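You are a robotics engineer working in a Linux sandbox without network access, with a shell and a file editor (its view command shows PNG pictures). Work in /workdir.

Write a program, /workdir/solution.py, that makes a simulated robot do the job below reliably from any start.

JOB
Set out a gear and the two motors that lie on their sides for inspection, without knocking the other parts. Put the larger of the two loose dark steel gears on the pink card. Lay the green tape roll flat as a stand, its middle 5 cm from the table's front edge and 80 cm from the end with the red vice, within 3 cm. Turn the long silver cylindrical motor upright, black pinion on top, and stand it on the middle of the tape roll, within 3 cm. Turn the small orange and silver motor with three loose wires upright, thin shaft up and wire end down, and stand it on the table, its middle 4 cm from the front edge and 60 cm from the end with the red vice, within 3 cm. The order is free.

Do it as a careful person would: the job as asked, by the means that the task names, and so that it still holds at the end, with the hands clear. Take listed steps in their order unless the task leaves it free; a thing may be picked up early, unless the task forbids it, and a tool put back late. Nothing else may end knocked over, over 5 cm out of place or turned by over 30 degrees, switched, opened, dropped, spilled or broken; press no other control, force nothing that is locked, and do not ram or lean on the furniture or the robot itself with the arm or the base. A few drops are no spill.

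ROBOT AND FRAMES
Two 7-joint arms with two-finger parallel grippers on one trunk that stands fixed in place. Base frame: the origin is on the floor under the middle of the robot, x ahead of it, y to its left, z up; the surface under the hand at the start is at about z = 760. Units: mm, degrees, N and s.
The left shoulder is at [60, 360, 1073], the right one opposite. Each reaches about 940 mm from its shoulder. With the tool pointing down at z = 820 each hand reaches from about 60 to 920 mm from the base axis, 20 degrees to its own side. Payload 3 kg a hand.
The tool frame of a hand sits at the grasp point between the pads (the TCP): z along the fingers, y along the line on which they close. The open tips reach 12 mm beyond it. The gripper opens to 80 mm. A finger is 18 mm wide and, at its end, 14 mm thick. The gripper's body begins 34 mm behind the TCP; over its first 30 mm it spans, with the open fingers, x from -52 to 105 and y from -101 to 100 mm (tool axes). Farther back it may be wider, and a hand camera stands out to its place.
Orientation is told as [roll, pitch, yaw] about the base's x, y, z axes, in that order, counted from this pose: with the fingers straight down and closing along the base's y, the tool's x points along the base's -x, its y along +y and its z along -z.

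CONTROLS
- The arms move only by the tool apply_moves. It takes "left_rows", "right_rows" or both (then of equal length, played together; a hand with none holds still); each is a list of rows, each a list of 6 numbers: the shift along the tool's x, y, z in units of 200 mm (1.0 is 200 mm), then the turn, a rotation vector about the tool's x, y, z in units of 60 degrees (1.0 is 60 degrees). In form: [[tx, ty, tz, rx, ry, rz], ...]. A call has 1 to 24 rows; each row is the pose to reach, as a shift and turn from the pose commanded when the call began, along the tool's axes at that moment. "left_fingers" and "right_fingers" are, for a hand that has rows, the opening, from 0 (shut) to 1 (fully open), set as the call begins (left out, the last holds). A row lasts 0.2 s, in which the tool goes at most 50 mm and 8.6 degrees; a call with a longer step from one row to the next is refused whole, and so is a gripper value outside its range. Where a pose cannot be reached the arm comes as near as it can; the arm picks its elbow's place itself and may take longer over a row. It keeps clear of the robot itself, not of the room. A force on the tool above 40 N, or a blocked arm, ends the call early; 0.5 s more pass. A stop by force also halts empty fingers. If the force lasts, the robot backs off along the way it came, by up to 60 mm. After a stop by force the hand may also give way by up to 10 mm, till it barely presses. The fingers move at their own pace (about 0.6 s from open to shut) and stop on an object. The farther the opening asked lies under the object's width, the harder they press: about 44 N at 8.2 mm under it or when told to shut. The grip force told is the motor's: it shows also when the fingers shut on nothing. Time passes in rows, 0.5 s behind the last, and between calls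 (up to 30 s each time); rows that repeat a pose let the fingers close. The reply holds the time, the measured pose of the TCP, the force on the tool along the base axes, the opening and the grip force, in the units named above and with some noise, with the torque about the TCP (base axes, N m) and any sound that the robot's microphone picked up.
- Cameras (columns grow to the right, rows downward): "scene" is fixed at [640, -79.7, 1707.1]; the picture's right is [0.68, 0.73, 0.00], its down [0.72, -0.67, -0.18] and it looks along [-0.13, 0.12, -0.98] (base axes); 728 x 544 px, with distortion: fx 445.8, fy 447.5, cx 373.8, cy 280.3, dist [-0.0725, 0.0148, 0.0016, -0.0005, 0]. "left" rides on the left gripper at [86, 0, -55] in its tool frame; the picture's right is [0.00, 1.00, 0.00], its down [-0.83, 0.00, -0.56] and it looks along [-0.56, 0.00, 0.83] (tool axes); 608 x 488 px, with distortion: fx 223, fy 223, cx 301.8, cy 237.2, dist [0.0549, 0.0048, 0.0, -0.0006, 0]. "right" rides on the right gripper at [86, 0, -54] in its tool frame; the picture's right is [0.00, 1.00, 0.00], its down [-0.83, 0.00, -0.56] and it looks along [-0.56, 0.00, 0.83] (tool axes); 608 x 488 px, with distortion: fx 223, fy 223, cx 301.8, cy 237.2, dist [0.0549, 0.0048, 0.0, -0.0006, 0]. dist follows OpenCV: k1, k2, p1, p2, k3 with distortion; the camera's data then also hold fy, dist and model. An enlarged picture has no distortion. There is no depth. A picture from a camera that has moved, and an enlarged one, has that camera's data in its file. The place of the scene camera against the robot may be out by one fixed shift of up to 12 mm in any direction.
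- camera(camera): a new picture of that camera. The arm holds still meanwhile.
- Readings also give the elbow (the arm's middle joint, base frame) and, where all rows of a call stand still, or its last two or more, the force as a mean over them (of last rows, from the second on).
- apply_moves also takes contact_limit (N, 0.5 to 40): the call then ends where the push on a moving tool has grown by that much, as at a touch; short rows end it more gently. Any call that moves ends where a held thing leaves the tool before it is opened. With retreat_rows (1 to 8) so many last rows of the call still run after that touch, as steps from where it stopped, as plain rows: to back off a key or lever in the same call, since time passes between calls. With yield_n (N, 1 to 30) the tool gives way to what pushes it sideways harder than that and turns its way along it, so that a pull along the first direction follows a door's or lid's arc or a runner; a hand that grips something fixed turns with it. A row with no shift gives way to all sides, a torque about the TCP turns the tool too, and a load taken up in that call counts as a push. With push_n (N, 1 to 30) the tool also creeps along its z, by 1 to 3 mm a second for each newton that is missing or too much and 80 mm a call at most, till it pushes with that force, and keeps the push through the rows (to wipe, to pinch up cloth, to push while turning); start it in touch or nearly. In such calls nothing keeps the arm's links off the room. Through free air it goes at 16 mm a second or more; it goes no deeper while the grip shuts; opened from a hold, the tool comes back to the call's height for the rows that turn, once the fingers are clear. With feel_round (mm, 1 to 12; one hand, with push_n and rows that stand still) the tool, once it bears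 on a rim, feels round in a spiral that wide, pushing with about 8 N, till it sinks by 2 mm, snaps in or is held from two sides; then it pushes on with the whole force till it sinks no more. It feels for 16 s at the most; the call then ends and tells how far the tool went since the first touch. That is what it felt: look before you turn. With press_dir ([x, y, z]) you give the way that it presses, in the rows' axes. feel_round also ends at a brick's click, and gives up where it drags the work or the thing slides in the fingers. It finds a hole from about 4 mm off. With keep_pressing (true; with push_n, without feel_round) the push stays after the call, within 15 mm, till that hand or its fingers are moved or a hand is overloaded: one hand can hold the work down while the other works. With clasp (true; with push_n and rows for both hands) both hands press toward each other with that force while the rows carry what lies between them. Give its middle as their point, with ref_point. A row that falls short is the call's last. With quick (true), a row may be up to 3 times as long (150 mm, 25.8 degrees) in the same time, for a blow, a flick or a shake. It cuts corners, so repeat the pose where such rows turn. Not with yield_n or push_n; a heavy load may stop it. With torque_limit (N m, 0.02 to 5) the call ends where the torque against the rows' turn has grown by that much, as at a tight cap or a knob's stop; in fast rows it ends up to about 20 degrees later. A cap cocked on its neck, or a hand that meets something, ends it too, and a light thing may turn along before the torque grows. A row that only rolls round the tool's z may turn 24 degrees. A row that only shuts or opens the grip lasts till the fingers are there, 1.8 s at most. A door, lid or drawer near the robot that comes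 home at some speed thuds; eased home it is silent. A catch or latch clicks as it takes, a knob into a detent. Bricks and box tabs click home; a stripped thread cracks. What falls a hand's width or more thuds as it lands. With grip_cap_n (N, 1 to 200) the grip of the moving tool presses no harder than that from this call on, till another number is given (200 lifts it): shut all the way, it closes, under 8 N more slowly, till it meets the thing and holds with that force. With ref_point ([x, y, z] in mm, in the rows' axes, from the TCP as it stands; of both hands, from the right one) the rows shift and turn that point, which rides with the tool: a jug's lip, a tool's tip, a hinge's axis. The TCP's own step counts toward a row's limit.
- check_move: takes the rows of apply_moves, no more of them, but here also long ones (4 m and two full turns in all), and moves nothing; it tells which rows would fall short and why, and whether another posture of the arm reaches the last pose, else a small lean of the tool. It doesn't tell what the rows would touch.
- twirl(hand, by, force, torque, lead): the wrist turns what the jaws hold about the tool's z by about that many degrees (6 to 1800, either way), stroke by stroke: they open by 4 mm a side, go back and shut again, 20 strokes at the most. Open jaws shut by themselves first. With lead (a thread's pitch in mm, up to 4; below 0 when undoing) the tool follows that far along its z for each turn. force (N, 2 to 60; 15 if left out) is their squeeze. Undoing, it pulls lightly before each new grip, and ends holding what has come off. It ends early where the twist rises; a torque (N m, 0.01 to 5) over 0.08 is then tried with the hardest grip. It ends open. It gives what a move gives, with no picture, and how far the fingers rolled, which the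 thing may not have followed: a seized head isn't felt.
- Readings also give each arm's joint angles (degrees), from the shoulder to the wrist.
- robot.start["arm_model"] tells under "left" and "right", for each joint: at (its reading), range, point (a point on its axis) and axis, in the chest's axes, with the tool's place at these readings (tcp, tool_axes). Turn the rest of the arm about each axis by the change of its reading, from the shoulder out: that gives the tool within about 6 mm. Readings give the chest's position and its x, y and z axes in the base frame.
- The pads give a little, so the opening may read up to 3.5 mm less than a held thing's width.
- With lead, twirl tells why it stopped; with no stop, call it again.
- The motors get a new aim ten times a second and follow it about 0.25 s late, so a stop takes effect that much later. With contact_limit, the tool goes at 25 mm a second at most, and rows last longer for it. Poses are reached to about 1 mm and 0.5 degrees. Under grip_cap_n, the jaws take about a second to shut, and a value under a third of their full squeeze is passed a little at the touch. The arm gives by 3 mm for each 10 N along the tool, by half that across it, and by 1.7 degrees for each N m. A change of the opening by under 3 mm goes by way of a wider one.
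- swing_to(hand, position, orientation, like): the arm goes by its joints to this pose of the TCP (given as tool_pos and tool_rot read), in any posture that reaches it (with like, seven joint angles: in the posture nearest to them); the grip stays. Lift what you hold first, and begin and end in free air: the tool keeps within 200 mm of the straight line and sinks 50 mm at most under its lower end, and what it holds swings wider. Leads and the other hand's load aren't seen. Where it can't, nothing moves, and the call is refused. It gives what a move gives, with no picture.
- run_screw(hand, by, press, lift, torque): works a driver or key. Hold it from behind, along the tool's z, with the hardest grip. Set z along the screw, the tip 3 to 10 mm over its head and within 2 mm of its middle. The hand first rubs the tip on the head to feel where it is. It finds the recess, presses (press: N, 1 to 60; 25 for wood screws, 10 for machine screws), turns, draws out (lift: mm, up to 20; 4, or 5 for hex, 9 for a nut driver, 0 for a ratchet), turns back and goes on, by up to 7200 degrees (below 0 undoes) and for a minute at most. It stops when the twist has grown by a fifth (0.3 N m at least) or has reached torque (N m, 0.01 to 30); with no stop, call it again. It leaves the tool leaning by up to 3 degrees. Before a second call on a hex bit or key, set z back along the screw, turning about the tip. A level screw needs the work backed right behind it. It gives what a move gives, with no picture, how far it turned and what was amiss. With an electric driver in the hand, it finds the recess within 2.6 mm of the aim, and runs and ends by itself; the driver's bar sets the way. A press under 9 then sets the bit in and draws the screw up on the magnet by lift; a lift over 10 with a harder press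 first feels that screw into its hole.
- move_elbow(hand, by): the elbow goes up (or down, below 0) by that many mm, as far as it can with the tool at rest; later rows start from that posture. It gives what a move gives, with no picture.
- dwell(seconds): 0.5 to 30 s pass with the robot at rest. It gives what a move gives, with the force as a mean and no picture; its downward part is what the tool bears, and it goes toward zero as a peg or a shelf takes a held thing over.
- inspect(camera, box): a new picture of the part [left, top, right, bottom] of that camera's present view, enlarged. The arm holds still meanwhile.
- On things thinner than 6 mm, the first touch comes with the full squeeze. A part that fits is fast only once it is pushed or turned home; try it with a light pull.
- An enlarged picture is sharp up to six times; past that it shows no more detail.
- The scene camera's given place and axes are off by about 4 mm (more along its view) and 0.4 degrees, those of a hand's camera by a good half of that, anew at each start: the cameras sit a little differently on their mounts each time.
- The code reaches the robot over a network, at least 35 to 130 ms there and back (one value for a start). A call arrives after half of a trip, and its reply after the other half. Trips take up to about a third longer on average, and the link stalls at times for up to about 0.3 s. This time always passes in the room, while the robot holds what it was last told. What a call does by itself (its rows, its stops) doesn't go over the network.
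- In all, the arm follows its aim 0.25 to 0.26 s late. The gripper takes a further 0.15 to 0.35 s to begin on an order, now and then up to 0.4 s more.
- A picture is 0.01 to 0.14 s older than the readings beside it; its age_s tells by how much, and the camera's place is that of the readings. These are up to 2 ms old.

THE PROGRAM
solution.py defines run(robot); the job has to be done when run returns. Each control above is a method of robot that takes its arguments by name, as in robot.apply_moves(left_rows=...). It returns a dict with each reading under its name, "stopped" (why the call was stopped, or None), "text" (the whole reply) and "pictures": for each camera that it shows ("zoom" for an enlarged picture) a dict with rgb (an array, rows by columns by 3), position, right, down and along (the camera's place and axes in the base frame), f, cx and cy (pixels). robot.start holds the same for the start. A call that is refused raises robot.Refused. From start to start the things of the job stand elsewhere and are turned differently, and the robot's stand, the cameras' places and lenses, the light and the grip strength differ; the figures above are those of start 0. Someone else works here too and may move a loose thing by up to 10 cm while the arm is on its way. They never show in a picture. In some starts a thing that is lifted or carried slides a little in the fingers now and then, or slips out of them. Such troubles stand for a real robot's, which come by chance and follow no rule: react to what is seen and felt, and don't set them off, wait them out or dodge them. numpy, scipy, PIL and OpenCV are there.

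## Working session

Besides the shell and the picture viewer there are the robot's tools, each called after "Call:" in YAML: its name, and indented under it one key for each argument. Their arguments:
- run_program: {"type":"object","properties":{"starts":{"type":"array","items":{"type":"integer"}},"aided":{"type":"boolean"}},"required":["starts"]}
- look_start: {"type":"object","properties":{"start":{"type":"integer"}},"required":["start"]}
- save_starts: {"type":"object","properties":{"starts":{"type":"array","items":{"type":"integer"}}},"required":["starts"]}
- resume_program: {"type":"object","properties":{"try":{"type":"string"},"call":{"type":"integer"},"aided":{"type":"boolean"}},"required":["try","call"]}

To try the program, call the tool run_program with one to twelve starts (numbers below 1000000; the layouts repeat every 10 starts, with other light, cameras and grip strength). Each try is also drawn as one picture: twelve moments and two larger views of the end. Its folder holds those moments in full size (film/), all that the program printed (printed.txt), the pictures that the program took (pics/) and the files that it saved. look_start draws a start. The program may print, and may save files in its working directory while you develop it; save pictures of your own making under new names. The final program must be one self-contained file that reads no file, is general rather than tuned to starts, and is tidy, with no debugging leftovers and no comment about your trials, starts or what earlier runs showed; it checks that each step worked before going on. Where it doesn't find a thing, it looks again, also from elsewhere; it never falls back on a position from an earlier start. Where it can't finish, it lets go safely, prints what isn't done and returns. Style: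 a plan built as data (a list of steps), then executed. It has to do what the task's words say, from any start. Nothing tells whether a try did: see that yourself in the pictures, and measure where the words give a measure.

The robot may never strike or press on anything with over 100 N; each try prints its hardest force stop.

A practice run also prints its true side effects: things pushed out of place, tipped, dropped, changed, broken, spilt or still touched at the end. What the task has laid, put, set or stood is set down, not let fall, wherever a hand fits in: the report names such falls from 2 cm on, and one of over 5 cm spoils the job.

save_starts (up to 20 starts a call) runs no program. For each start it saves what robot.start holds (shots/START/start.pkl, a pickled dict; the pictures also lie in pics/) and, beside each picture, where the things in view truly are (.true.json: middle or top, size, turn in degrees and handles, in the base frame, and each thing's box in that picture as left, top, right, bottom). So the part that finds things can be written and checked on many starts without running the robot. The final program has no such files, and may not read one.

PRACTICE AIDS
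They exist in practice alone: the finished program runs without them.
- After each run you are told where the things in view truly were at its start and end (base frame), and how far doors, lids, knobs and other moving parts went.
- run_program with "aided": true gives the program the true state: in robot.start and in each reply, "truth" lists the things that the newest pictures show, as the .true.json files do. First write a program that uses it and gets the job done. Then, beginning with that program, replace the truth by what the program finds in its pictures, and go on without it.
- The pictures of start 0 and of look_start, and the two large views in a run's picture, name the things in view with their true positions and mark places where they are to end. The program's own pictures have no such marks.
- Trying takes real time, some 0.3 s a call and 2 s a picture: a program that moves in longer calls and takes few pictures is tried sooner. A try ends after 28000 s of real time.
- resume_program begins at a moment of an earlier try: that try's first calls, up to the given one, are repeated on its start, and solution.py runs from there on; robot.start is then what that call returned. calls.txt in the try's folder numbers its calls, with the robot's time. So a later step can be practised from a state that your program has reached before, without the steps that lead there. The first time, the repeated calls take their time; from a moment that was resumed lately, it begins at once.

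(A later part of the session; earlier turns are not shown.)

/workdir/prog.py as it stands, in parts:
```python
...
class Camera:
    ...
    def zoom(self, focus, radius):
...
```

Call:
run_program:
  starts: [70,71,72,73,74,75,76,77,78,79]

```text
start 70: the program ran to its end; ended at 592 s after 430 calls; force stops 0; side effects: none; picture: runs/024_start70/film.png
truly, at the start (base frame, mm): large spur gear middle [751.0, 267.0, 768.0], turned -169.0 degrees; index card middle [770.0, 70.0, 760.0], turned -90.0 degrees; insulating tape middle [659.0, -13.0, 769.0], turned -86.0 degrees; table front strip top [630.0, -250.0, 760.0], turned -90.0 degrees; brushed motor middle [824.0, -131.0, 779.0], turned 91.0 degrees; brushless motor middle [855.0, -68.0, 775.0], turned 177.0 degrees; five-way motor plug middle [812.0, -266.0, 764.0], turned -13.0 degrees; hollow-ended pulley middle [838.0, -251.0, 790.0], turned to 0.0 degrees (shut 0.0, open 360.0); motor lead middle [817.0, -294.0, 766.0]; ferrite-lead round stepper motor middle [840.0, -251.0, 770.0], turned -91.0 degrees; pinion middle [843.0, -329.0, 790.0], turned to -0.0 degrees (shut 0.0, open 360.0); rubber stamp middle [820.0, 180.0, 794.0], turned -90.0 degrees; vice jaw middle [500.0, 540.0, 830.0], slid to 0.0 (shut 0.0, open 80.0); brass-pinion round stepper motor middle [842.0, -328.0, 771.0], turned -146.0 degrees; motor lead middle [871.0, -245.0, 771.0]; phase wire middle [817.0, -70.0, 767.0]
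truly, at the end (base frame, mm): large spur gear middle [770.0, 68.0, 768.0], turned -103.0 degrees; index card middle [770.0, 70.0, 760.0], turned -90.0 degrees; insulating tape middle [560.0, -172.0, 769.0], turned -79.0 degrees; table front strip top [630.0, -250.0, 760.0], turned -90.0 degrees; brushed motor middle [559.0, -172.0, 804.0], turned 65.0 degrees; brushless motor middle [548.0, 26.0, 764.0], turned 123.0 degrees; vice jaw middle [500.0, 540.0, 830.0], slid to 0.0 (shut 0.0, open 80.0); vice screw bar middle [425.0, 540.0, 806.0], turned to 0.0 degrees (shut 0.0, open 200.0); pinion middle [559.0, -172.0, 841.0], turned to -0.0 degrees (shut 0.0, open 360.0); pinion middle [843.0, -329.0, 790.0], turned to -0.0 degrees (shut 0.0, open 360.0); brass-pinion round stepper motor middle [842.0, -328.0, 771.0], turned -146.0 degrees; motor lead middle [817.0, -294.0, 766.0]; tester power key middle [814.0, -750.0, 814.0], slid to -0.0 (shut 0.0, open 2.0); five-way motor plug middle [812.0, -266.0, 764.0], turned -13.0 degrees; pinion middle [892.0, -341.0, 784.0], turned to -0.0 degrees (shut 0.0, open 360.0); hollow-ended pulley middle [838.0, -251.0, 790.0], turned to 0.0 degrees (shut 0.0, open 360.0)
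truly, parts that move: hollow-ended pulley turns from 0 (shut) to 360 (open) degrees: 0 at the start, 0 to 0 on the way, 0 at the end; pinion turns from 0 (shut) to 360 (open) degrees: -0 at the start, -0 to -0 on the way, -0 at the end; vice jaw slides from 0 (shut) to 80 (open) mm: 0 at the start, 0 to 0 on the way, 0 at the end; vice screw bar turns from 0 (shut) to 200 (open) degrees: 0 at the start, 0 to 0 on the way, 0 at the end; tester power key slides from 0 (shut) to 2 (open) mm: -0 at the start, -0 to -0 on the way, -0 at the end; motor bell turns from 0 (shut) to 360 (open) degrees: 0.1 at the start, -0.9 to 1.3 on the way, -0.9 at the end; pinion turns from 0 (shut) to 360 (open) degrees: -0 at the start, -0 to -0 on the way, -0 at the end; pinion turns from 0 (shut) to 360 (open) degrees: -0 at the start, -0 to -0 on the way, -0 at the end
put the large gear on the pink card: the large gear is not seen where it was
lay the tape roll as a stand: the load slipped in the fingers
lay the tape roll as a stand: the load slipped in the fingers
stand the long motor on the tape roll: the load slipped in the fingers
All steps are done.

start 71: the program ran to its end; ended at 455 s after 349 calls; force stops 0; side effects: none; picture: runs/024_start71/film.png
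truly, at the start (base frame, mm): large spur gear middle [600.0, 176.0, 768.0], turned -127.0 degrees; index card middle [772.0, 59.0, 760.0], turned 100.0 degrees; insulating tape middle [664.0, -253.0, 769.0], turned -85.0 degrees; table front strip top [630.0, -250.0, 760.0], turned -90.0 degrees; brushed motor middle [824.0, -131.0, 779.0], turned 91.0 degrees; brushless motor middle [855.0, -68.0, 775.0], turned 177.0 degrees; rubber stamp middle [820.0, 180.0, 794.0], turned -90.0 degrees; vice jaw middle [500.0, 540.0, 830.0], slid to 0.0 (shut 0.0, open 80.0); parts scale tare button middle [934.0, 295.0, 779.0], slid to -0.0 (shut 0.0, open 2.0); vice screw bar middle [425.0, 540.0, 806.0], turned to 0.0 degrees (shut 0.0, open 200.0); five-way motor plug middle [812.0, -266.0, 764.0], turned -13.0 degrees; hollow-ended pulley middle [838.0, -251.0, 790.0], turned to 0.0 degrees (shut 0.0, open 360.0); motor lead middle [817.0, -294.0, 766.0]
truly, at the end (base frame, mm): large spur gear middle [773.0, 59.0, 768.0], turned -102.0 degrees; index card middle [772.0, 59.0, 760.0], turned 100.0 degrees; insulating tape middle [562.0, -170.0, 769.0], turned -85.0 degrees; table front strip top [630.0, -250.0, 760.0], turned -90.0 degrees; brushed motor middle [564.0, -168.0, 804.0], turned 50.0 degrees; brushless motor middle [549.0, 28.0, 764.0], turned 124.0 degrees; vice jaw middle [500.0, 540.0, 830.0], slid to 0.0 (shut 0.0, open 80.0); vice screw bar middle [425.0, 540.0, 806.0], turned to 0.0 degrees (shut 0.0, open 200.0); pinion middle [564.0, -168.0, 841.0], turned to 0.0 degrees (shut 0.0, open 360.0); pinion middle [843.0, -329.0, 790.0], turned to -0.0 degrees (shut 0.0, open 360.0); brass-pinion round stepper motor middle [842.0, -328.0, 771.0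], turned -146.0 degrees; motor lead middle [817.0, -294.0, 766.0]; five-way motor plug middle [812.0, -266.0, 764.0], turned -13.0 degrees; pinion middle [892.0, -341.0, 784.0], turned to -0.0 degrees (shut 0.0, open 360.0); hollow-ended pulley middle [838.0, -251.0, 790.0], turned to 0.0 degrees (shut 0.0, open 360.0); end-stop block middle [904.0, -396.0, 773.0], turned -90.0 degrees
truly, parts that move: vice jaw slides from 0 (shut) to 80 (open) mm: 0 at the start, 0 to 0 on the way, 0 at the end; parts scale tare button slides from 0 (shut) to 2 (open) mm: -0 at the start, -0 to -0 on the way, -0 at the end; vice screw bar turns from 0 (shut) to 200 (open) degrees: 0 at the start, 0 to 0 on the way, 0 at the end; hollow-ended pulley turns from 0 (shut) to 360 (open) degrees: 0 at the start, 0 to 0 on the way, 0 at the end; pinion turns from 0 (shut) to 360 (open) degrees: -0 at the start, -0 to -0 on the way, -0 at the end; tester power key slides from 0 (shut) to 2 (open) mm: -0 at the start, -0 to -0 on the way, -0 at the end; pinion turns from 0 (shut) to 360 (open) degrees: -0 at the start, -0 to -0 on the way, -0 at the end; motor bell turns from 0 (shut) to 360 (open) degrees: 0.1 at the start, -1.3 to 0.3 on the way, -1.3 at the end
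put the large gear on the pink card: the load slipped in the fingers
All steps are done.

start 72: the program ran to its end; ended at 499 s after 350 calls; force stops 0; side effects: none; picture: runs/024_start72/film.png
truly, at the start (base frame, mm): large spur gear middle [557.0, 165.0, 768.0], turned -47.0 degrees; index card middle [778.0, 70.0, 760.0], turned -85.0 degrees; insulating tape middle [666.0, -231.0, 769.0], turned -173.0 degrees; table front strip top [630.0, -200.0, 760.0], turned -90.0 degrees; brushed motor middle [824.0, -81.0, 779.0], turned 91.0 degrees; brushless motor middle [855.0, -18.0, 775.0], turned 177.0 degrees; rubber stamp middle [820.0, 230.0, 794.0], turned -90.0 degrees; vice jaw middle [500.0, 590.0, 830.0], slid to 0.0 (shut 0.0, open 80.0); motor lead middle [817.0, -244.0, 766.0]; five-way motor plug middle [812.0, -216.0, 764.0], turned -13.0 degrees; pinion middle [843.0, -279.0, 790.0], turned to -0.0 degrees (shut 0.0, open 360.0); hollow-ended pulley middle [838.0, -201.0, 790.0], turned to 0.0 degrees (shut 0.0, open 360.0); brass-pinion round stepper motor middle [842.0, -278.0, 771.0], turned -146.0 degrees; vice screw bar middle [425.0, 590.0, 806.0], turned to 0.0 degrees (shut 0.0, open 200.0)
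truly, at the end (base frame, mm): large spur gear middle [779.0, 71.0, 768.0], turned -52.0 degrees; index card middle [778.0, 70.0, 760.0], turned -85.0 degrees; insulating tape middle [559.0, -119.0, 769.0], turned -152.0 degrees; table front strip top [630.0, -200.0, 760.0], turned -90.0 degrees; brushed motor middle [560.0, -118.0, 804.0], turned 50.0 degrees; brushless motor middle [549.0, 80.0, 764.0], turned 133.0 degrees; vice jaw middle [500.0, 590.0, 830.0], slid to 0.0 (shut 0.0, open 80.0); vice screw bar middle [425.0, 590.0, 806.0], turned to 0.0 degrees (shut 0.0, open 200.0); pinion middle [843.0, -279.0, 790.0], turned to -0.0 degrees (shut 0.0, open 360.0); pinion middle [560.0, -118.0, 841.0], turned to 0.0 degrees (shut 0.0, open 360.0); brass-pinion round stepper motor middle [842.0, -278.0, 771.0], turned -146.0 degrees; rubber stamp middle [820.0, 230.0, 794.0], turned -90.0 degrees; motor lead middle [817.0, -244.0, 766.0]
truly, parts that move: vice jaw slides from 0 (shut) to 80 (open) mm: 0 at the start, 0 to 0 on the way, 0 at the end; pinion turns from 0 (shut) to 360 (open) degrees: -0 at the start, -0 to -0 on the way, 0 at the end; hollow-ended pulley turns from 0 (shut) to 360 (open) degrees: 0 at the start, 0 to 0 on the way, 0 at the end; vice screw bar turns from 0 (shut) to 200 (open) degrees: 0 at the start, 0 to 0 on the way, 0 at the end; tester power key slides from 0 (shut) to 2 (open) mm: -0 at the start, -0 to -0 on the way, -0 at the end; tester run key slides from 0 (shut) to 2 (open) mm: -0 at the start, -0 to -0 on the way, -0 at the end; tester speed dial turns from 0 (shut) to 120 (open) degrees: 0 at the start, 0 to 0 on the way, 0 at the end; tester ohm key slides from 0 (shut) to 2 (open) mm: -0 at the start, -0 to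 -0 on the way, -0 at the end
lay the tape roll as a stand: the tape roll is not seen where it was
All steps are done.

start 73: the program ran to its end; ended at 421 s after 318 calls; force stops 0; side effects: none; picture: runs/024_start73/film.png
truly, at the start (base frame, mm): large spur gear middle [524.0, 31.0, 768.0], turned -142.0 degrees; index card middle [728.0, 92.0, 760.0], turned -110.0 degrees; insulating tape middle [637.0, -245.0, 769.0], turned 6.0 degrees; table front strip top [580.0, -200.0, 760.0], turned -90.0 degrees; brushed motor middle [774.0, -81.0, 779.0], turned 91.0 degrees; brushless motor middle [805.0, -18.0, 775.0], turned 177.0 degrees; rubber stamp middle [770.0, 230.0, 794.0], turned -90.0 degrees; phase wire middle [767.0, -10.0, 765.0]; phase wire middle [767.0, -15.0, 766.0]; phase wire middle [767.0, -20.0, 767.0]; motor bell middle [806.0, 0.0, 774.0], turned to 0.1 degrees (shut 0.0, open 360.0); pinion middle [793.0, -279.0, 790.0], turned to -0.0 degrees (shut 0.0, open 360.0); motor lead middle [767.0, -244.0, 766.0]; hollow-ended pulley middle [788.0, -201.0, 790.0], turned to 0.0 degrees (shut 0.0, open 360.0); five-way motor plug middle [762.0, -216.0, 764.0], turned -13.0 degrees; brass-pinion round stepper motor middle [792.0, -277.0, 771.0], turned -146.0 degrees
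truly, at the end (base frame, mm): large spur gear middle [728.0, 91.0, 768.0], turned -147.0 degrees; index card middle [728.0, 92.0, 760.0], turned -110.0 degrees; insulating tape middle [508.0, -121.0, 769.0], turned 11.0 degrees; table front strip top [580.0, -200.0, 760.0], turned -90.0 degrees; brushed motor middle [508.0, -120.0, 804.0], turned 60.0 degrees; brushless motor middle [496.0, 78.0, 764.0], turned 123.0 degrees; vice jaw middle [450.0, 590.0, 830.0], slid to 0.0 (shut 0.0, open 80.0); vice screw bar middle [375.0, 590.0, 806.0], turned to 0.0 degrees (shut 0.0, open 200.0); pinion middle [793.0, -279.0, 790.0], turned to -0.0 degrees (shut 0.0, open 360.0); brass-pinion round stepper motor middle [792.0, -277.0, 771.0], turned -146.0 degrees; tester ohm key middle [764.0, -762.0, 814.0], slid to -0.0 (shut 0.0, open 2.0); end-stop block middle [854.0, -346.0, 773.0], turned -90.0 degrees; rubber stamp middle [770.0, 230.0, 794.0], turned -90.0 degrees; pinion middle [842.0, -291.0, 784.0], turned to -0.0 degrees (shut 0.0, open 360.0); motor lead middle [767.0, -244.0, 766.0]; stepper tester middle [800.0, -680.0, 786.0], turned -90.0 degrees
truly, parts that move: motor bell turns from 0 (shut) to 360 (open) degrees: 0.1 at the start, -0.1 to 1.8 on the way, -0.1 at the end; pinion turns from 0 (shut) to 360 (open) degrees: -0 at the start, -0 to -0 on the way, -0 at the end; hollow-ended pulley turns from 0 (shut) to 360 (open) degrees: 0 at the start, 0 to 0 on the way, 0 at the end; tester power key slides from 0 (shut) to 2 (open) mm: -0 at the start, -0 to -0 on the way, -0 at the end; large flanged pulley turns from 0 (shut) to 360 (open) degrees: 0 at the start, 0 to 0 on the way, 0 at the end; tester speed dial turns from 0 (shut) to 120 (open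) degrees: 0 at the start, 0 to 0 on the way, 0 at the end; tester run key slides from 0 (shut) to 2 (open) mm: -0 at the start, -0 to -0 on the way, -0 at the end; vice jaw slides from 0 (shut) to 80 (open) mm: 0 at the start, 0 to 0 on the way, 0 at the end
All steps are done.

start 74: the program ran to its end; ended at 517 s after 381 calls; force stops 0; side effects: none; picture: runs/024_start74/film.png
truly, at the start (base frame, mm): large spur gear middle [522.0, 368.0, 768.0], turned 137.0 degrees; index card middle [670.0, 120.0, 760.0], turned -90.0 degrees; insulating tape middle [505.0, -301.0, 769.0], turned 98.0 degrees; table front strip top [530.0, -200.0, 760.0], turned -90.0 degrees; brushed motor middle [724.0, -81.0, 779.0], turned 91.0 degrees; brushless motor middle [755.0, -18.0, 775.0], turned 177.0 degrees; rubber stamp middle [720.0, 230.0, 794.0], turned -90.0 degrees; hollow-ended pulley middle [738.0, -201.0, 790.0], turned to 0.0 degrees (shut 0.0, open 360.0); five-way motor plug middle [712.0, -216.0, 764.0], turned -13.0 degrees; motor lead middle [717.0, -244.0, 766.0]; pinion middle [743.0, -279.0, 790.0], turned to -0.0 degrees (shut 0.0, open 360.0); ferrite-lead round stepper motor middle [740.0, -201.0, 770.0], turned -91.0 degrees; brass-pinion round stepper motor middle [742.0, -278.0, 771.0], turned -146.0 degrees; motor lead middle [771.0, -195.0, 771.0]; pinion middle [803.0, -218.0, 787.0], turned to -0.0 degrees (shut 0.0, open 360.0); vice jaw middle [400.0, 590.0, 830.0], slid to 0.0 (shut 0.0, open 80.0)
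truly, at the end (base frame, mm): large spur gear middle [670.0, 121.0, 768.0], turned 57.0 degrees; index card middle [670.0, 120.0, 760.0], turned -90.0 degrees; insulating tape middle [456.0, -121.0, 769.0], turned 112.0 degrees; table front strip top [530.0, -200.0, 760.0], turned -90.0 degrees; brushed motor middle [457.0, -118.0, 804.0], turned 50.0 degrees; brushless motor middle [447.0, 78.0, 764.0], turned 123.0 degrees; vice jaw middle [400.0, 590.0, 830.0], slid to 0.0 (shut 0.0, open 80.0); tester power key middle [714.0, -700.0, 814.0], slid to -0.0 (shut 0.0, open 2.0); tester speed dial middle [745.0, -710.0, 821.0], turned to 0.0 degrees (shut 0.0, open 120.0); pinion middle [743.0, -279.0, 790.0], turned to -0.0 degrees (shut 0.0, open 360.0); tester run key middle [714.0, -731.0, 814.0], slid to -0.0 (shut 0.0, open 2.0); end-stop block middle [804.0, -346.0, 773.0], turned -90.0 degrees; brass-pinion round stepper motor middle [742.0, -278.0, 771.0], turned -146.0 degrees; pinion middle [792.0, -291.0, 784.0], turned to -0.0 degrees (shut 0.0, open 360.0); tester ohm key middle [714.0, -762.0, 814.0], slid to -0.0 (shut 0.0, open 2.0); vice screw bar middle [325.0, 590.0, 806.0], turned to 0.0 degrees (shut 0.0, open 200.0)
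truly, parts that move: hollow-ended pulley turns from 0 (shut) to 360 (open) degrees: 0 at the start, 0 to 0 on the way, 0 at the end; pinion turns from 0 (shut) to 360 (open) degrees: -0 at the start, -0 to -0 on the way, -0 at the end; pinion turns from 0 (shut) to 360 (open) degrees: -0 at the start, -0 to -0 on the way, -0 at the end; vice jaw slides from 0 (shut) to 80 (open) mm: 0 at the start, 0 to 0 on the way, 0 at the end; tester power key slides from 0 (shut) to 2 (open) mm: -0 at the start, -0 to -0 on the way, -0 at the end; tester speed dial turns from 0 (shut) to 120 (open) degrees: 0 at the start, 0 to 0 on the way, 0 at the end; parts scale tare button slides from 0 (shut) to 2 (open) mm: -0 at the start, -0 to -0 on the way, -0 at the end; pinion turns from 0 (shut) to 360 (open) degrees: -0 at the start, -0 to -0 on the way, -0 at the end
All steps are done.

start 75: the program ran to its end; ended at 474 s after 327 calls; force stops 0; side effects: none; picture: runs/024_start75/film.png
truly, at the start (base frame, mm): large spur gear middle [458.0, 147.0, 768.0], turned -172.0 degrees; index card middle [681.0, 100.0, 760.0], turned 79.0 degrees; insulating tape middle [438.0, -253.0, 769.0], turned 114.0 degrees; table front strip top [530.0, -200.0, 760.0], turned -90.0 degrees; brushed motor middle [724.0, -81.0, 779.0], turned 91.0 degrees; brushless motor middle [755.0, -18.0, 775.0], turned 177.0 degrees; rubber stamp middle [720.0, 230.0, 794.0], turned -90.0 degrees; five-way motor plug middle [712.0, -216.0, 764.0], turned -13.0 degrees; hollow-ended pulley middle [738.0, -201.0, 790.0], turned to 0.0 degrees (shut 0.0, open 360.0); motor lead middle [717.0, -244.0, 766.0]; pinion middle [743.0, -279.0, 790.0], turned to -0.0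 degrees (shut 0.0, open 360.0); ferrite-lead round stepper motor middle [740.0, -201.0, 770.0], turned -91.0 degrees; brass-pinion round stepper motor middle [742.0, -278.0, 771.0], turned -146.0 degrees; parts scale tare button middle [834.0, 345.0, 779.0], slid to -0.0 (shut 0.0, open 2.0); motor lead middle [771.0, -195.0, 771.0]; motor bell middle [756.0, 0.0, 774.0], turned to 0.1 degrees (shut 0.0, open 360.0)
truly, at the end (base frame, mm): large spur gear middle [681.0, 99.0, 768.0], turned 158.0 degrees; index card middle [681.0, 100.0, 760.0], turned 79.0 degrees; insulating tape middle [458.0, -124.0, 769.0], turned 124.0 degrees; table front strip top [530.0, -200.0, 760.0], turned -90.0 degrees; brushed motor middle [458.0, -125.0, 804.0], turned 50.0 degrees; brushless motor middle [448.0, 76.0, 764.0], turned 122.0 degrees; vice jaw middle [400.0, 590.0, 830.0], slid to 0.0 (shut 0.0, open 80.0); tester power key middle [714.0, -700.0, 814.0], slid to -0.0 (shut 0.0, open 2.0); tester speed dial middle [745.0, -710.0, 821.0], turned to 0.0 degrees (shut 0.0, open 120.0); pinion middle [743.0, -279.0, 790.0], turned to -0.0 degrees (shut 0.0, open 360.0); tester run key middle [714.0, -731.0, 814.0], slid to -0.0 (shut 0.0, open 2.0); end-stop block middle [804.0, -346.0, 773.0], turned -90.0 degrees; brass-pinion round stepper motor middle [742.0, -278.0, 771.0], turned -146.0 degrees; pinion middle [792.0, -291.0, 784.0], turned to -0.0 degrees (shut 0.0, open 360.0); tester ohm key middle [714.0, -762.0, 814.0], slid to -0.0 (shut 0.0, open 2.0); vice screw bar middle [325.0, 590.0, 806.0], turned to 0.0 degrees (shut 0.0, open 200.0)
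truly, parts that move: hollow-ended pulley turns from 0 (shut) to 360 (open) degrees: 0 at the start, 0 to 0 on the way, 0 at the end; pinion turns from 0 (shut) to 360 (open) degrees: -0 at the start, -0 to -0 on the way, 0 at the end; parts scale tare button slides from 0 (shut) to 2 (open) mm: -0 at the start, -0 to -0 on the way, -0 at the end; motor bell turns from 0 (shut) to 360 (open) degrees: 0.1 at the start, 0.1 to 1.7 on the way, 1 at the end; tester power key slides from 0 (shut) to 2 (open) mm: -0 at the start, -0 to -0 on the way, -0 at the end; tester speed dial turns from 0 (shut) to 120 (open) degrees: 0 at the start, 0 to 0 on the way, 0 at the end; tester run key slides from 0 (shut) to 2 (open) mm: -0 at the start, -0 to -0 on the way, -0 at the end; large flanged pulley turns from 0 (shut) to 360 (open) degrees: 0 at the start, 0 to 0 on the way, 0 at the end
All steps are done.

start 76: the program ran to its end; ended at 492 s after 369 calls; force stops 0; side effects: none; picture: runs/024_start76/film.png
truly, at the start (base frame, mm): large spur gear middle [513.0, 137.0, 768.0], turned 73.0 degrees; index card middle [670.0, 170.0, 760.0], turned -90.0 degrees; insulating tape middle [499.0, -16.0, 769.0], turned 143.0 degrees; table front strip top [530.0, -150.0, 760.0], turned -90.0 degrees; brushed motor middle [724.0, -31.0, 779.0], turned 91.0 degrees; brushless motor middle [755.0, 32.0, 775.0], turned 177.0 degrees; hollow-ended pulley middle [738.0, -151.0, 790.0], turned to 0.0 degrees (shut 0.0, open 360.0); rubber stamp middle [720.0, 280.0, 794.0], turned -90.0 degrees; five-way motor plug middle [712.0, -166.0, 764.0], turned -13.0 degrees; motor lead middle [717.0, -194.0, 766.0]; ferrite-lead round stepper motor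 middle [740.0, -151.0, 770.0], turned -91.0 degrees; pinion middle [743.0, -229.0, 790.0], turned to -0.0 degrees (shut 0.0, open 360.0); brass-pinion round stepper motor middle [742.0, -228.0, 771.0], turned -146.0 degrees; motor lead middle [771.0, -145.0, 771.0]; pinion middle [760.0, -30.0, 779.0], turned to -0.0 degrees (shut 0.0, open 360.0); motor lead middle [786.0, -88.0, 771.0]
truly, at the end (base frame, mm): large spur gear middle [670.0, 169.0, 768.0], turned 125.0 degrees; index card middle [670.0, 170.0, 760.0], turned -90.0 degrees; insulating tape middle [456.0, -69.0, 769.0], turned 140.0 degrees; table front strip top [530.0, -150.0, 760.0], turned -90.0 degrees; brushed motor middle [457.0, -70.0, 804.0], turned 53.0 degrees; brushless motor middle [446.0, 132.0, 764.0], turned 132.0 degrees; tester power key middle [714.0, -650.0, 814.0], slid to -0.0 (shut 0.0, open 2.0); tester run key middle [714.0, -681.0, 814.0], slid to -0.0 (shut 0.0, open 2.0); vice jaw middle [400.0, 640.0, 830.0], slid to 0.0 (shut 0.0, open 80.0); tester ohm key middle [714.0, -712.0, 814.0], slid to -0.0 (shut 0.0, open 2.0); tester direction knob middle [745.0, -708.0, 821.0], turned to 0.0 degrees (shut 0.0, open 60.0); rubber stamp middle [720.0, 280.0, 794.0], turned -90.0 degrees; stepper tester middle [750.0, -630.0, 786.0], turned -90.0 degrees; parts scale tare button middle [834.0, 395.0, 779.0], slid to -0.0 (shut 0.0, open 2.0); pinion middle [743.0, -229.0, 790.0], turned to -0.0 degrees (shut 0.0, open 360.0); end-stop block middle [804.0, -296.0, 773.0], turned -90.0 degrees
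truly, parts that move: hollow-ended pulley turns from 0 (shut) to 360 (open) degrees: 0 at the start, 0 to 0 on the way, 0 at the end; pinion turns from 0 (shut) to 360 (open) degrees: -0 at the start, -0 to -0 on the way, -0 at the end; pinion turns from 0 (shut) to 360 (open) degrees: -0 at the start, -0 to -0 on the way, -0 at the end; parts scale tare button slides from 0 (shut) to 2 (open) mm: -0 at the start, -0 to -0 on the way, -0 at the end; motor bell turns from 0 (shut) to 360 (open) degrees: 0.1 at the start, 0.1 to 2 on the way, 1.4 at the end; pinion turns from 0 (shut) to 360 (open) degrees: -0 at the start, -0 to -0 on the way, -0 at the end; large flanged pulley turns from 0 (shut) to 360 (open) degrees: 0 at the start, 0 to 0 on the way, 0 at the end; pinion turns from 0 (shut) to 360 (open) degrees: -0 at the start, -0 to -0 on the way, -0 at the end
put the large gear on the pink card: the large gear is not seen where it was
All steps are done.

start 77: the program ran to its end; ended at 536 s after 374 calls; force stops 0; side effects: none; picture: runs/024_start77/film.png
truly, at the start (base frame, mm): large spur gear middle [464.0, 53.0, 768.0], turned 90.0 degrees; index card middle [670.0, 70.0, 760.0], turned -90.0 degrees; insulating tape middle [473.0, -269.0, 769.0], turned 29.0 degrees; table front strip top [530.0, -250.0, 760.0], turned -90.0 degrees; brushed motor middle [724.0, -131.0, 779.0], turned 91.0 degrees; brushless motor middle [755.0, -68.0, 775.0], turned 177.0 degrees; pinion middle [743.0, -329.0, 790.0], turned to -0.0 degrees (shut 0.0, open 360.0); motor lead middle [717.0, -294.0, 766.0]; brass-pinion round stepper motor middle [742.0, -328.0, 771.0], turned -146.0 degrees; hollow-ended pulley middle [738.0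, -251.0, 790.0], turned to 0.0 degrees (shut 0.0, open 360.0); five-way motor plug middle [712.0, -266.0, 764.0], turned -13.0 degrees; rubber stamp middle [720.0, 180.0, 794.0], turned -90.0 degrees; ferrite-lead round stepper motor middle [740.0, -251.0, 770.0], turned -91.0 degrees; pinion middle [792.0, -341.0, 784.0], turned to -0.0 degrees (shut 0.0, open 360.0); end-stop lead middle [797.0, -337.0, 782.0]; black-faced round stepper motor middle [791.0, -338.0, 768.0], turned -160.0 degrees
truly, at the end (base frame, mm): large spur gear middle [669.0, 70.0, 768.0], turned 116.0 degrees; index card middle [670.0, 70.0, 760.0], turned -90.0 degrees; insulating tape middle [457.0, -170.0, 769.0], turned 25.0 degrees; table front strip top [530.0, -250.0, 760.0], turned -90.0 degrees; brushed motor middle [455.0, -173.0, 804.0], turned 58.0 degrees; brushless motor middle [443.0, 26.0, 764.0], turned 65.0 degrees; vice jaw middle [400.0, 540.0, 830.0], slid to 0.0 (shut 0.0, open 80.0); pinion middle [743.0, -329.0, 790.0], turned to -0.0 degrees (shut 0.0, open 360.0); brass-pinion round stepper motor middle [742.0, -328.0, 771.0], turned -146.0 degrees; pinion middle [792.0, -341.0, 784.0], turned to -0.0 degrees (shut 0.0, open 360.0); end-stop block middle [804.0, -396.0, 773.0], turned -90.0 degrees; motor lead middle [717.0, -294.0, 766.0]; end-stop lead middle [797.0, -337.0, 782.0]; black-faced round stepper motor middle [791.0, -338.0, 768.0], turned -160.0 degrees; thick guide rod middle [827.0, -410.0, 765.0], turned -91.0 degrees; vice screw bar middle [325.0, 540.0, 806.0], turned to 0.0 degrees (shut 0.0, open 200.0)
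truly, parts that move: pinion turns from 0 (shut) to 360 (open) degrees: -0 at the start, -0 to -0 on the way, -0 at the end; hollow-ended pulley turns from 0 (shut) to 360 (open) degrees: 0 at the start, 0 to 0 on the way, 0 at the end; pinion turns from 0 (shut) to 360 (open) degrees: -0 at the start, -0 to -0 on the way, -0 at the end; parts scale tare button slides from 0 (shut) to 2 (open) mm: -0 at the start, -0 to -0 on the way, -0 at the end; vice jaw slides from 0 (shut) to 80 (open) mm: 0 at the start, 0 to 0 on the way, 0 at the end; vice screw bar turns from 0 (shut) to 200 (open) degrees: 0 at the start, 0 to 0 on the way, 0 at the end; pinion turns from 0 (shut) to 360 (open) degrees: -0 at the start, -0 to -0 on the way, -0 at the end; brass gear turns from 0 (shut) to 360 (open) degrees: 0 at the start, 0 to 0 on the way, 0 at the end
lay the tape roll as a stand: the tape roll is not seen where it was
stand the small motor on the table: the load slipped in the fingers
All steps are done.

start 78: the program ran to its end; ended at 455 s after 325 calls; force stops 0; side effects: none; picture: runs/024_start78/film.png
truly, at the start (base frame, mm): large spur gear middle [562.0, 354.0, 768.0], turned -171.0 degrees; index card middle [730.0, 39.0, 760.0], turned 70.0 degrees; insulating tape middle [611.0, -278.0, 769.0], turned -154.0 degrees; table front strip top [580.0, -250.0, 760.0], turned -90.0 degrees; brushed motor middle [774.0, -131.0, 779.0], turned 91.0 degrees; brushless motor middle [805.0, -68.0, 775.0], turned 177.0 degrees; rubber stamp middle [770.0, 180.0, 794.0], turned -90.0 degrees; hollow-ended pulley middle [788.0, -251.0, 790.0], turned to 0.0 degrees (shut 0.0, open 360.0); five-way motor plug middle [762.0, -266.0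, 764.0], turned -13.0 degrees; motor lead middle [767.0, -294.0, 766.0]; parts scale tare button middle [884.0, 295.0, 779.0], slid to -0.0 (shut 0.0, open 2.0); vice jaw middle [450.0, 540.0, 830.0], slid to 0.0 (shut 0.0, open 80.0); pinion middle [793.0, -329.0, 790.0], turned to -0.0 degrees (shut 0.0, open 360.0); ferrite-lead round stepper motor middle [790.0, -251.0, 770.0], turned -91.0 degrees; brass-pinion round stepper motor middle [792.0, -328.0, 771.0], turned -146.0 degrees; motor lead middle [821.0, -245.0, 771.0]
truly, at the end (base frame, mm): large spur gear middle [730.0, 38.0, 768.0], turned 169.0 degrees; index card middle [730.0, 39.0, 760.0], turned 70.0 degrees; insulating tape middle [509.0, -173.0, 769.0], turned -149.0 degrees; table front strip top [580.0, -250.0, 760.0], turned -90.0 degrees; brushed motor middle [510.0, -172.0, 804.0], turned 56.0 degrees; brushless motor middle [498.0, 24.0, 764.0], turned 122.0 degrees; vice jaw middle [450.0, 540.0, 830.0], slid to 0.0 (shut 0.0, open 80.0); vice screw bar middle [375.0, 540.0, 806.0], turned to 0.0 degrees (shut 0.0, open 200.0); pinion middle [793.0, -329.0, 790.0], turned to -0.0 degrees (shut 0.0, open 360.0); brass-pinion round stepper motor middle [792.0, -328.0, 771.0], turned -146.0 degrees; pinion middle [510.0, -172.0, 841.0], turned to -0.0 degrees (shut 0.0, open 360.0); motor lead middle [767.0, -294.0, 766.0]; pinion middle [842.0, -341.0, 784.0], turned to -0.0 degrees (shut 0.0, open 360.0); end-stop block middle [854.0, -396.0, 773.0], turned -90.0 degrees; end-stop lead middle [847.0, -337.0, 782.0]; tester power key middle [764.0, -750.0, 814.0], slid to -0.0 (shut 0.0, open 2.0)
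truly, parts that move: hollow-ended pulley turns from 0 (shut) to 360 (open) degrees: 0 at the start, 0 to 0 on the way, 0 at the end; parts scale tare button slides from 0 (shut) to 2 (open) mm: -0 at the start, -0 to -0 on the way, -0 at the end; vice jaw slides from 0 (shut) to 80 (open) mm: 0 at the start, 0 to 0 on the way, 0 at the end; pinion turns from 0 (shut) to 360 (open) degrees: -0 at the start, -0 to -0 on the way, -0 at the end; tester power key slides from 0 (shut) to 2 (open) mm: -0 at the start, -0 to -0 on the way, -0 at the end; vice screw bar turns from 0 (shut) to 200 (open) degrees: 0 at the start, 0 to 0 on the way, 0 at the end; brass gear turns from 0 (shut) to 360 (open) degrees: 0 at the start, 0 to 0 on the way, 0 at the end; motor bell turns from 0 (shut) to 360 (open) degrees: 0.1 at the start, 0.1 to 2.9 on the way, 1.8 at the end
All steps are done.

start 79: the program ran to its end; ended at 488 s after 368 calls; force stops 0; side effects: none; picture: runs/024_start79/film.png
truly, at the start (base frame, mm): large spur gear middle [565.0, 91.0, 768.0], turned 41.0 degrees; index card middle [670.0, 170.0, 760.0], turned -90.0 degrees; insulating tape middle [607.0, -75.0, 769.0], turned -69.0 degrees; table front strip top [530.0, -150.0, 760.0], turned -90.0 degrees; brushed motor middle [724.0, -31.0, 779.0], turned 91.0 degrees; brushless motor middle [755.0, 32.0, 775.0], turned 177.0 degrees; rubber stamp middle [720.0, 280.0, 794.0], turned -90.0 degrees; pinion middle [743.0, -229.0, 790.0], turned to -0.0 degrees (shut 0.0, open 360.0); hollow-ended pulley middle [738.0, -151.0, 790.0], turned to 0.0 degrees (shut 0.0, open 360.0); motor lead middle [717.0, -194.0, 766.0]; five-way motor plug middle [712.0, -166.0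, 764.0], turned -13.0 degrees; brass-pinion round stepper motor middle [742.0, -228.0, 771.0], turned -146.0 degrees; ferrite-lead round stepper motor middle [740.0, -151.0, 770.0], turned -91.0 degrees; parts scale tare button middle [834.0, 395.0, 779.0], slid to -0.0 (shut 0.0, open 2.0); pinion middle [792.0, -241.0, 784.0], turned to -0.0 degrees (shut 0.0, open 360.0); end-stop lead middle [797.0, -237.0, 782.0]
truly, at the end (base frame, mm): large spur gear middle [671.0, 167.0, 768.0], turned 65.0 degrees; index card middle [670.0, 170.0, 760.0], turned -90.0 degrees; insulating tape middle [453.0, -74.0, 769.0], turned -53.0 degrees; table front strip top [530.0, -150.0, 760.0], turned -90.0 degrees; brushed motor middle [454.0, -76.0, 804.0], turned 60.0 degrees; brushless motor middle [446.0, 128.0, 764.0], turned 132.0 degrees; tester power key middle [714.0, -650.0, 814.0], slid to -0.0 (shut 0.0, open 2.0); tester run key middle [714.0, -681.0, 814.0], slid to -0.0 (shut 0.0, open 2.0); vice jaw middle [400.0, 640.0, 830.0], slid to 0.0 (shut 0.0, open 80.0); tester ohm key middle [714.0, -712.0, 814.0], slid to -0.0 (shut 0.0, open 2.0); tester direction knob middle [745.0, -708.0, 821.0], turned to 0.0 degrees (shut 0.0, open 60.0); rubber stamp middle [720.0, 280.0, 794.0], turned -90.0 degrees; stepper tester middle [750.0, -630.0, 786.0], turned -90.0 degrees; parts scale tare button middle [834.0, 395.0, 779.0], slid to -0.0 (shut 0.0, open 2.0); pinion middle [743.0, -229.0, 790.0], turned to -0.0 degrees (shut 0.0, open 360.0); end-stop block middle [804.0, -296.0, 773.0], turned -90.0 degrees
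truly, parts that move: pinion turns from 0 (shut) to 360 (open) degrees: -0 at the start, -0 to -0 on the way, -0 at the end; hollow-ended pulley turns from 0 (shut) to 360 (open) degrees: 0 at the start, 0 to 0 on the way, 0 at the end; parts scale tare button slides from 0 (shut) to 2 (open) mm: -0 at the start, -0 to -0 on the way, -0 at the end; pinion turns from 0 (shut) to 360 (open) degrees: -0 at the start, -0 to -0 on the way, -0 at the end; tester power key slides from 0 (shut) to 2 (open) mm: -0 at the start, -0 to -0 on the way, -0 at the end; tester speed dial turns from 0 (shut) to 120 (open) degrees: 0 at the start, 0 to 0 on the way, 0 at the end; tester run key slides from 0 (shut) to 2 (open) mm: -0 at the start, -0 to -0 on the way, -0 at the end; tester ohm key slides from 0 (shut) to 2 (open) mm: -0 at the start, -0 to -0 on the way, -0 at the end
put the large gear on the pink card: the large gear is not seen where it was
All steps are done.
```

```bash
cd /workdir && ls runs/024_start70/film; cat runs/024_start70/printed.txt; python - <<'E'
import cv2,glob,numpy as np
ims=[]
for s in range(70,80):
    z=sorted(glob.glob(f'runs/024_start{s}/pics/*zoom.png'),key=lambda f:int(f.split('/')[-1].split('_')[0]))
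    col=[cv2.resize(cv2.imread(z[i]),(300,300),interpolation=cv2.INTER_AREA) for i in (-3,-9,-16)]
    cv2.putText(col[0],str(s),(5,30),0,1,(255,0,255),2)
    ims.append(np.hstack(col))
cv2.imwrite('v/s.png',np.hstack([np.vstack(ims[:5]),np.vstack(ims[5:])]))
E
cmp prog.py solution.py && cmp solution.py runs/024_start70/solution.py && echo same
```

```text
00_0s.png
01_23s.png
02_59s.png
03_85s.png
04_109s.png
05_139s.png
06_193s.png
07_243s.png
08_302s.png
09_376s.png
10_519s.png
11_592s.png
put the large gear on the pink card: the large gear is not seen where it was
lay the tape roll as a stand: the load slipped in the fingers
lay the tape roll as a stand: the load slipped in the fingers
stand the long motor on the tape roll: the load slipped in the fingers
All steps are done.
same
```

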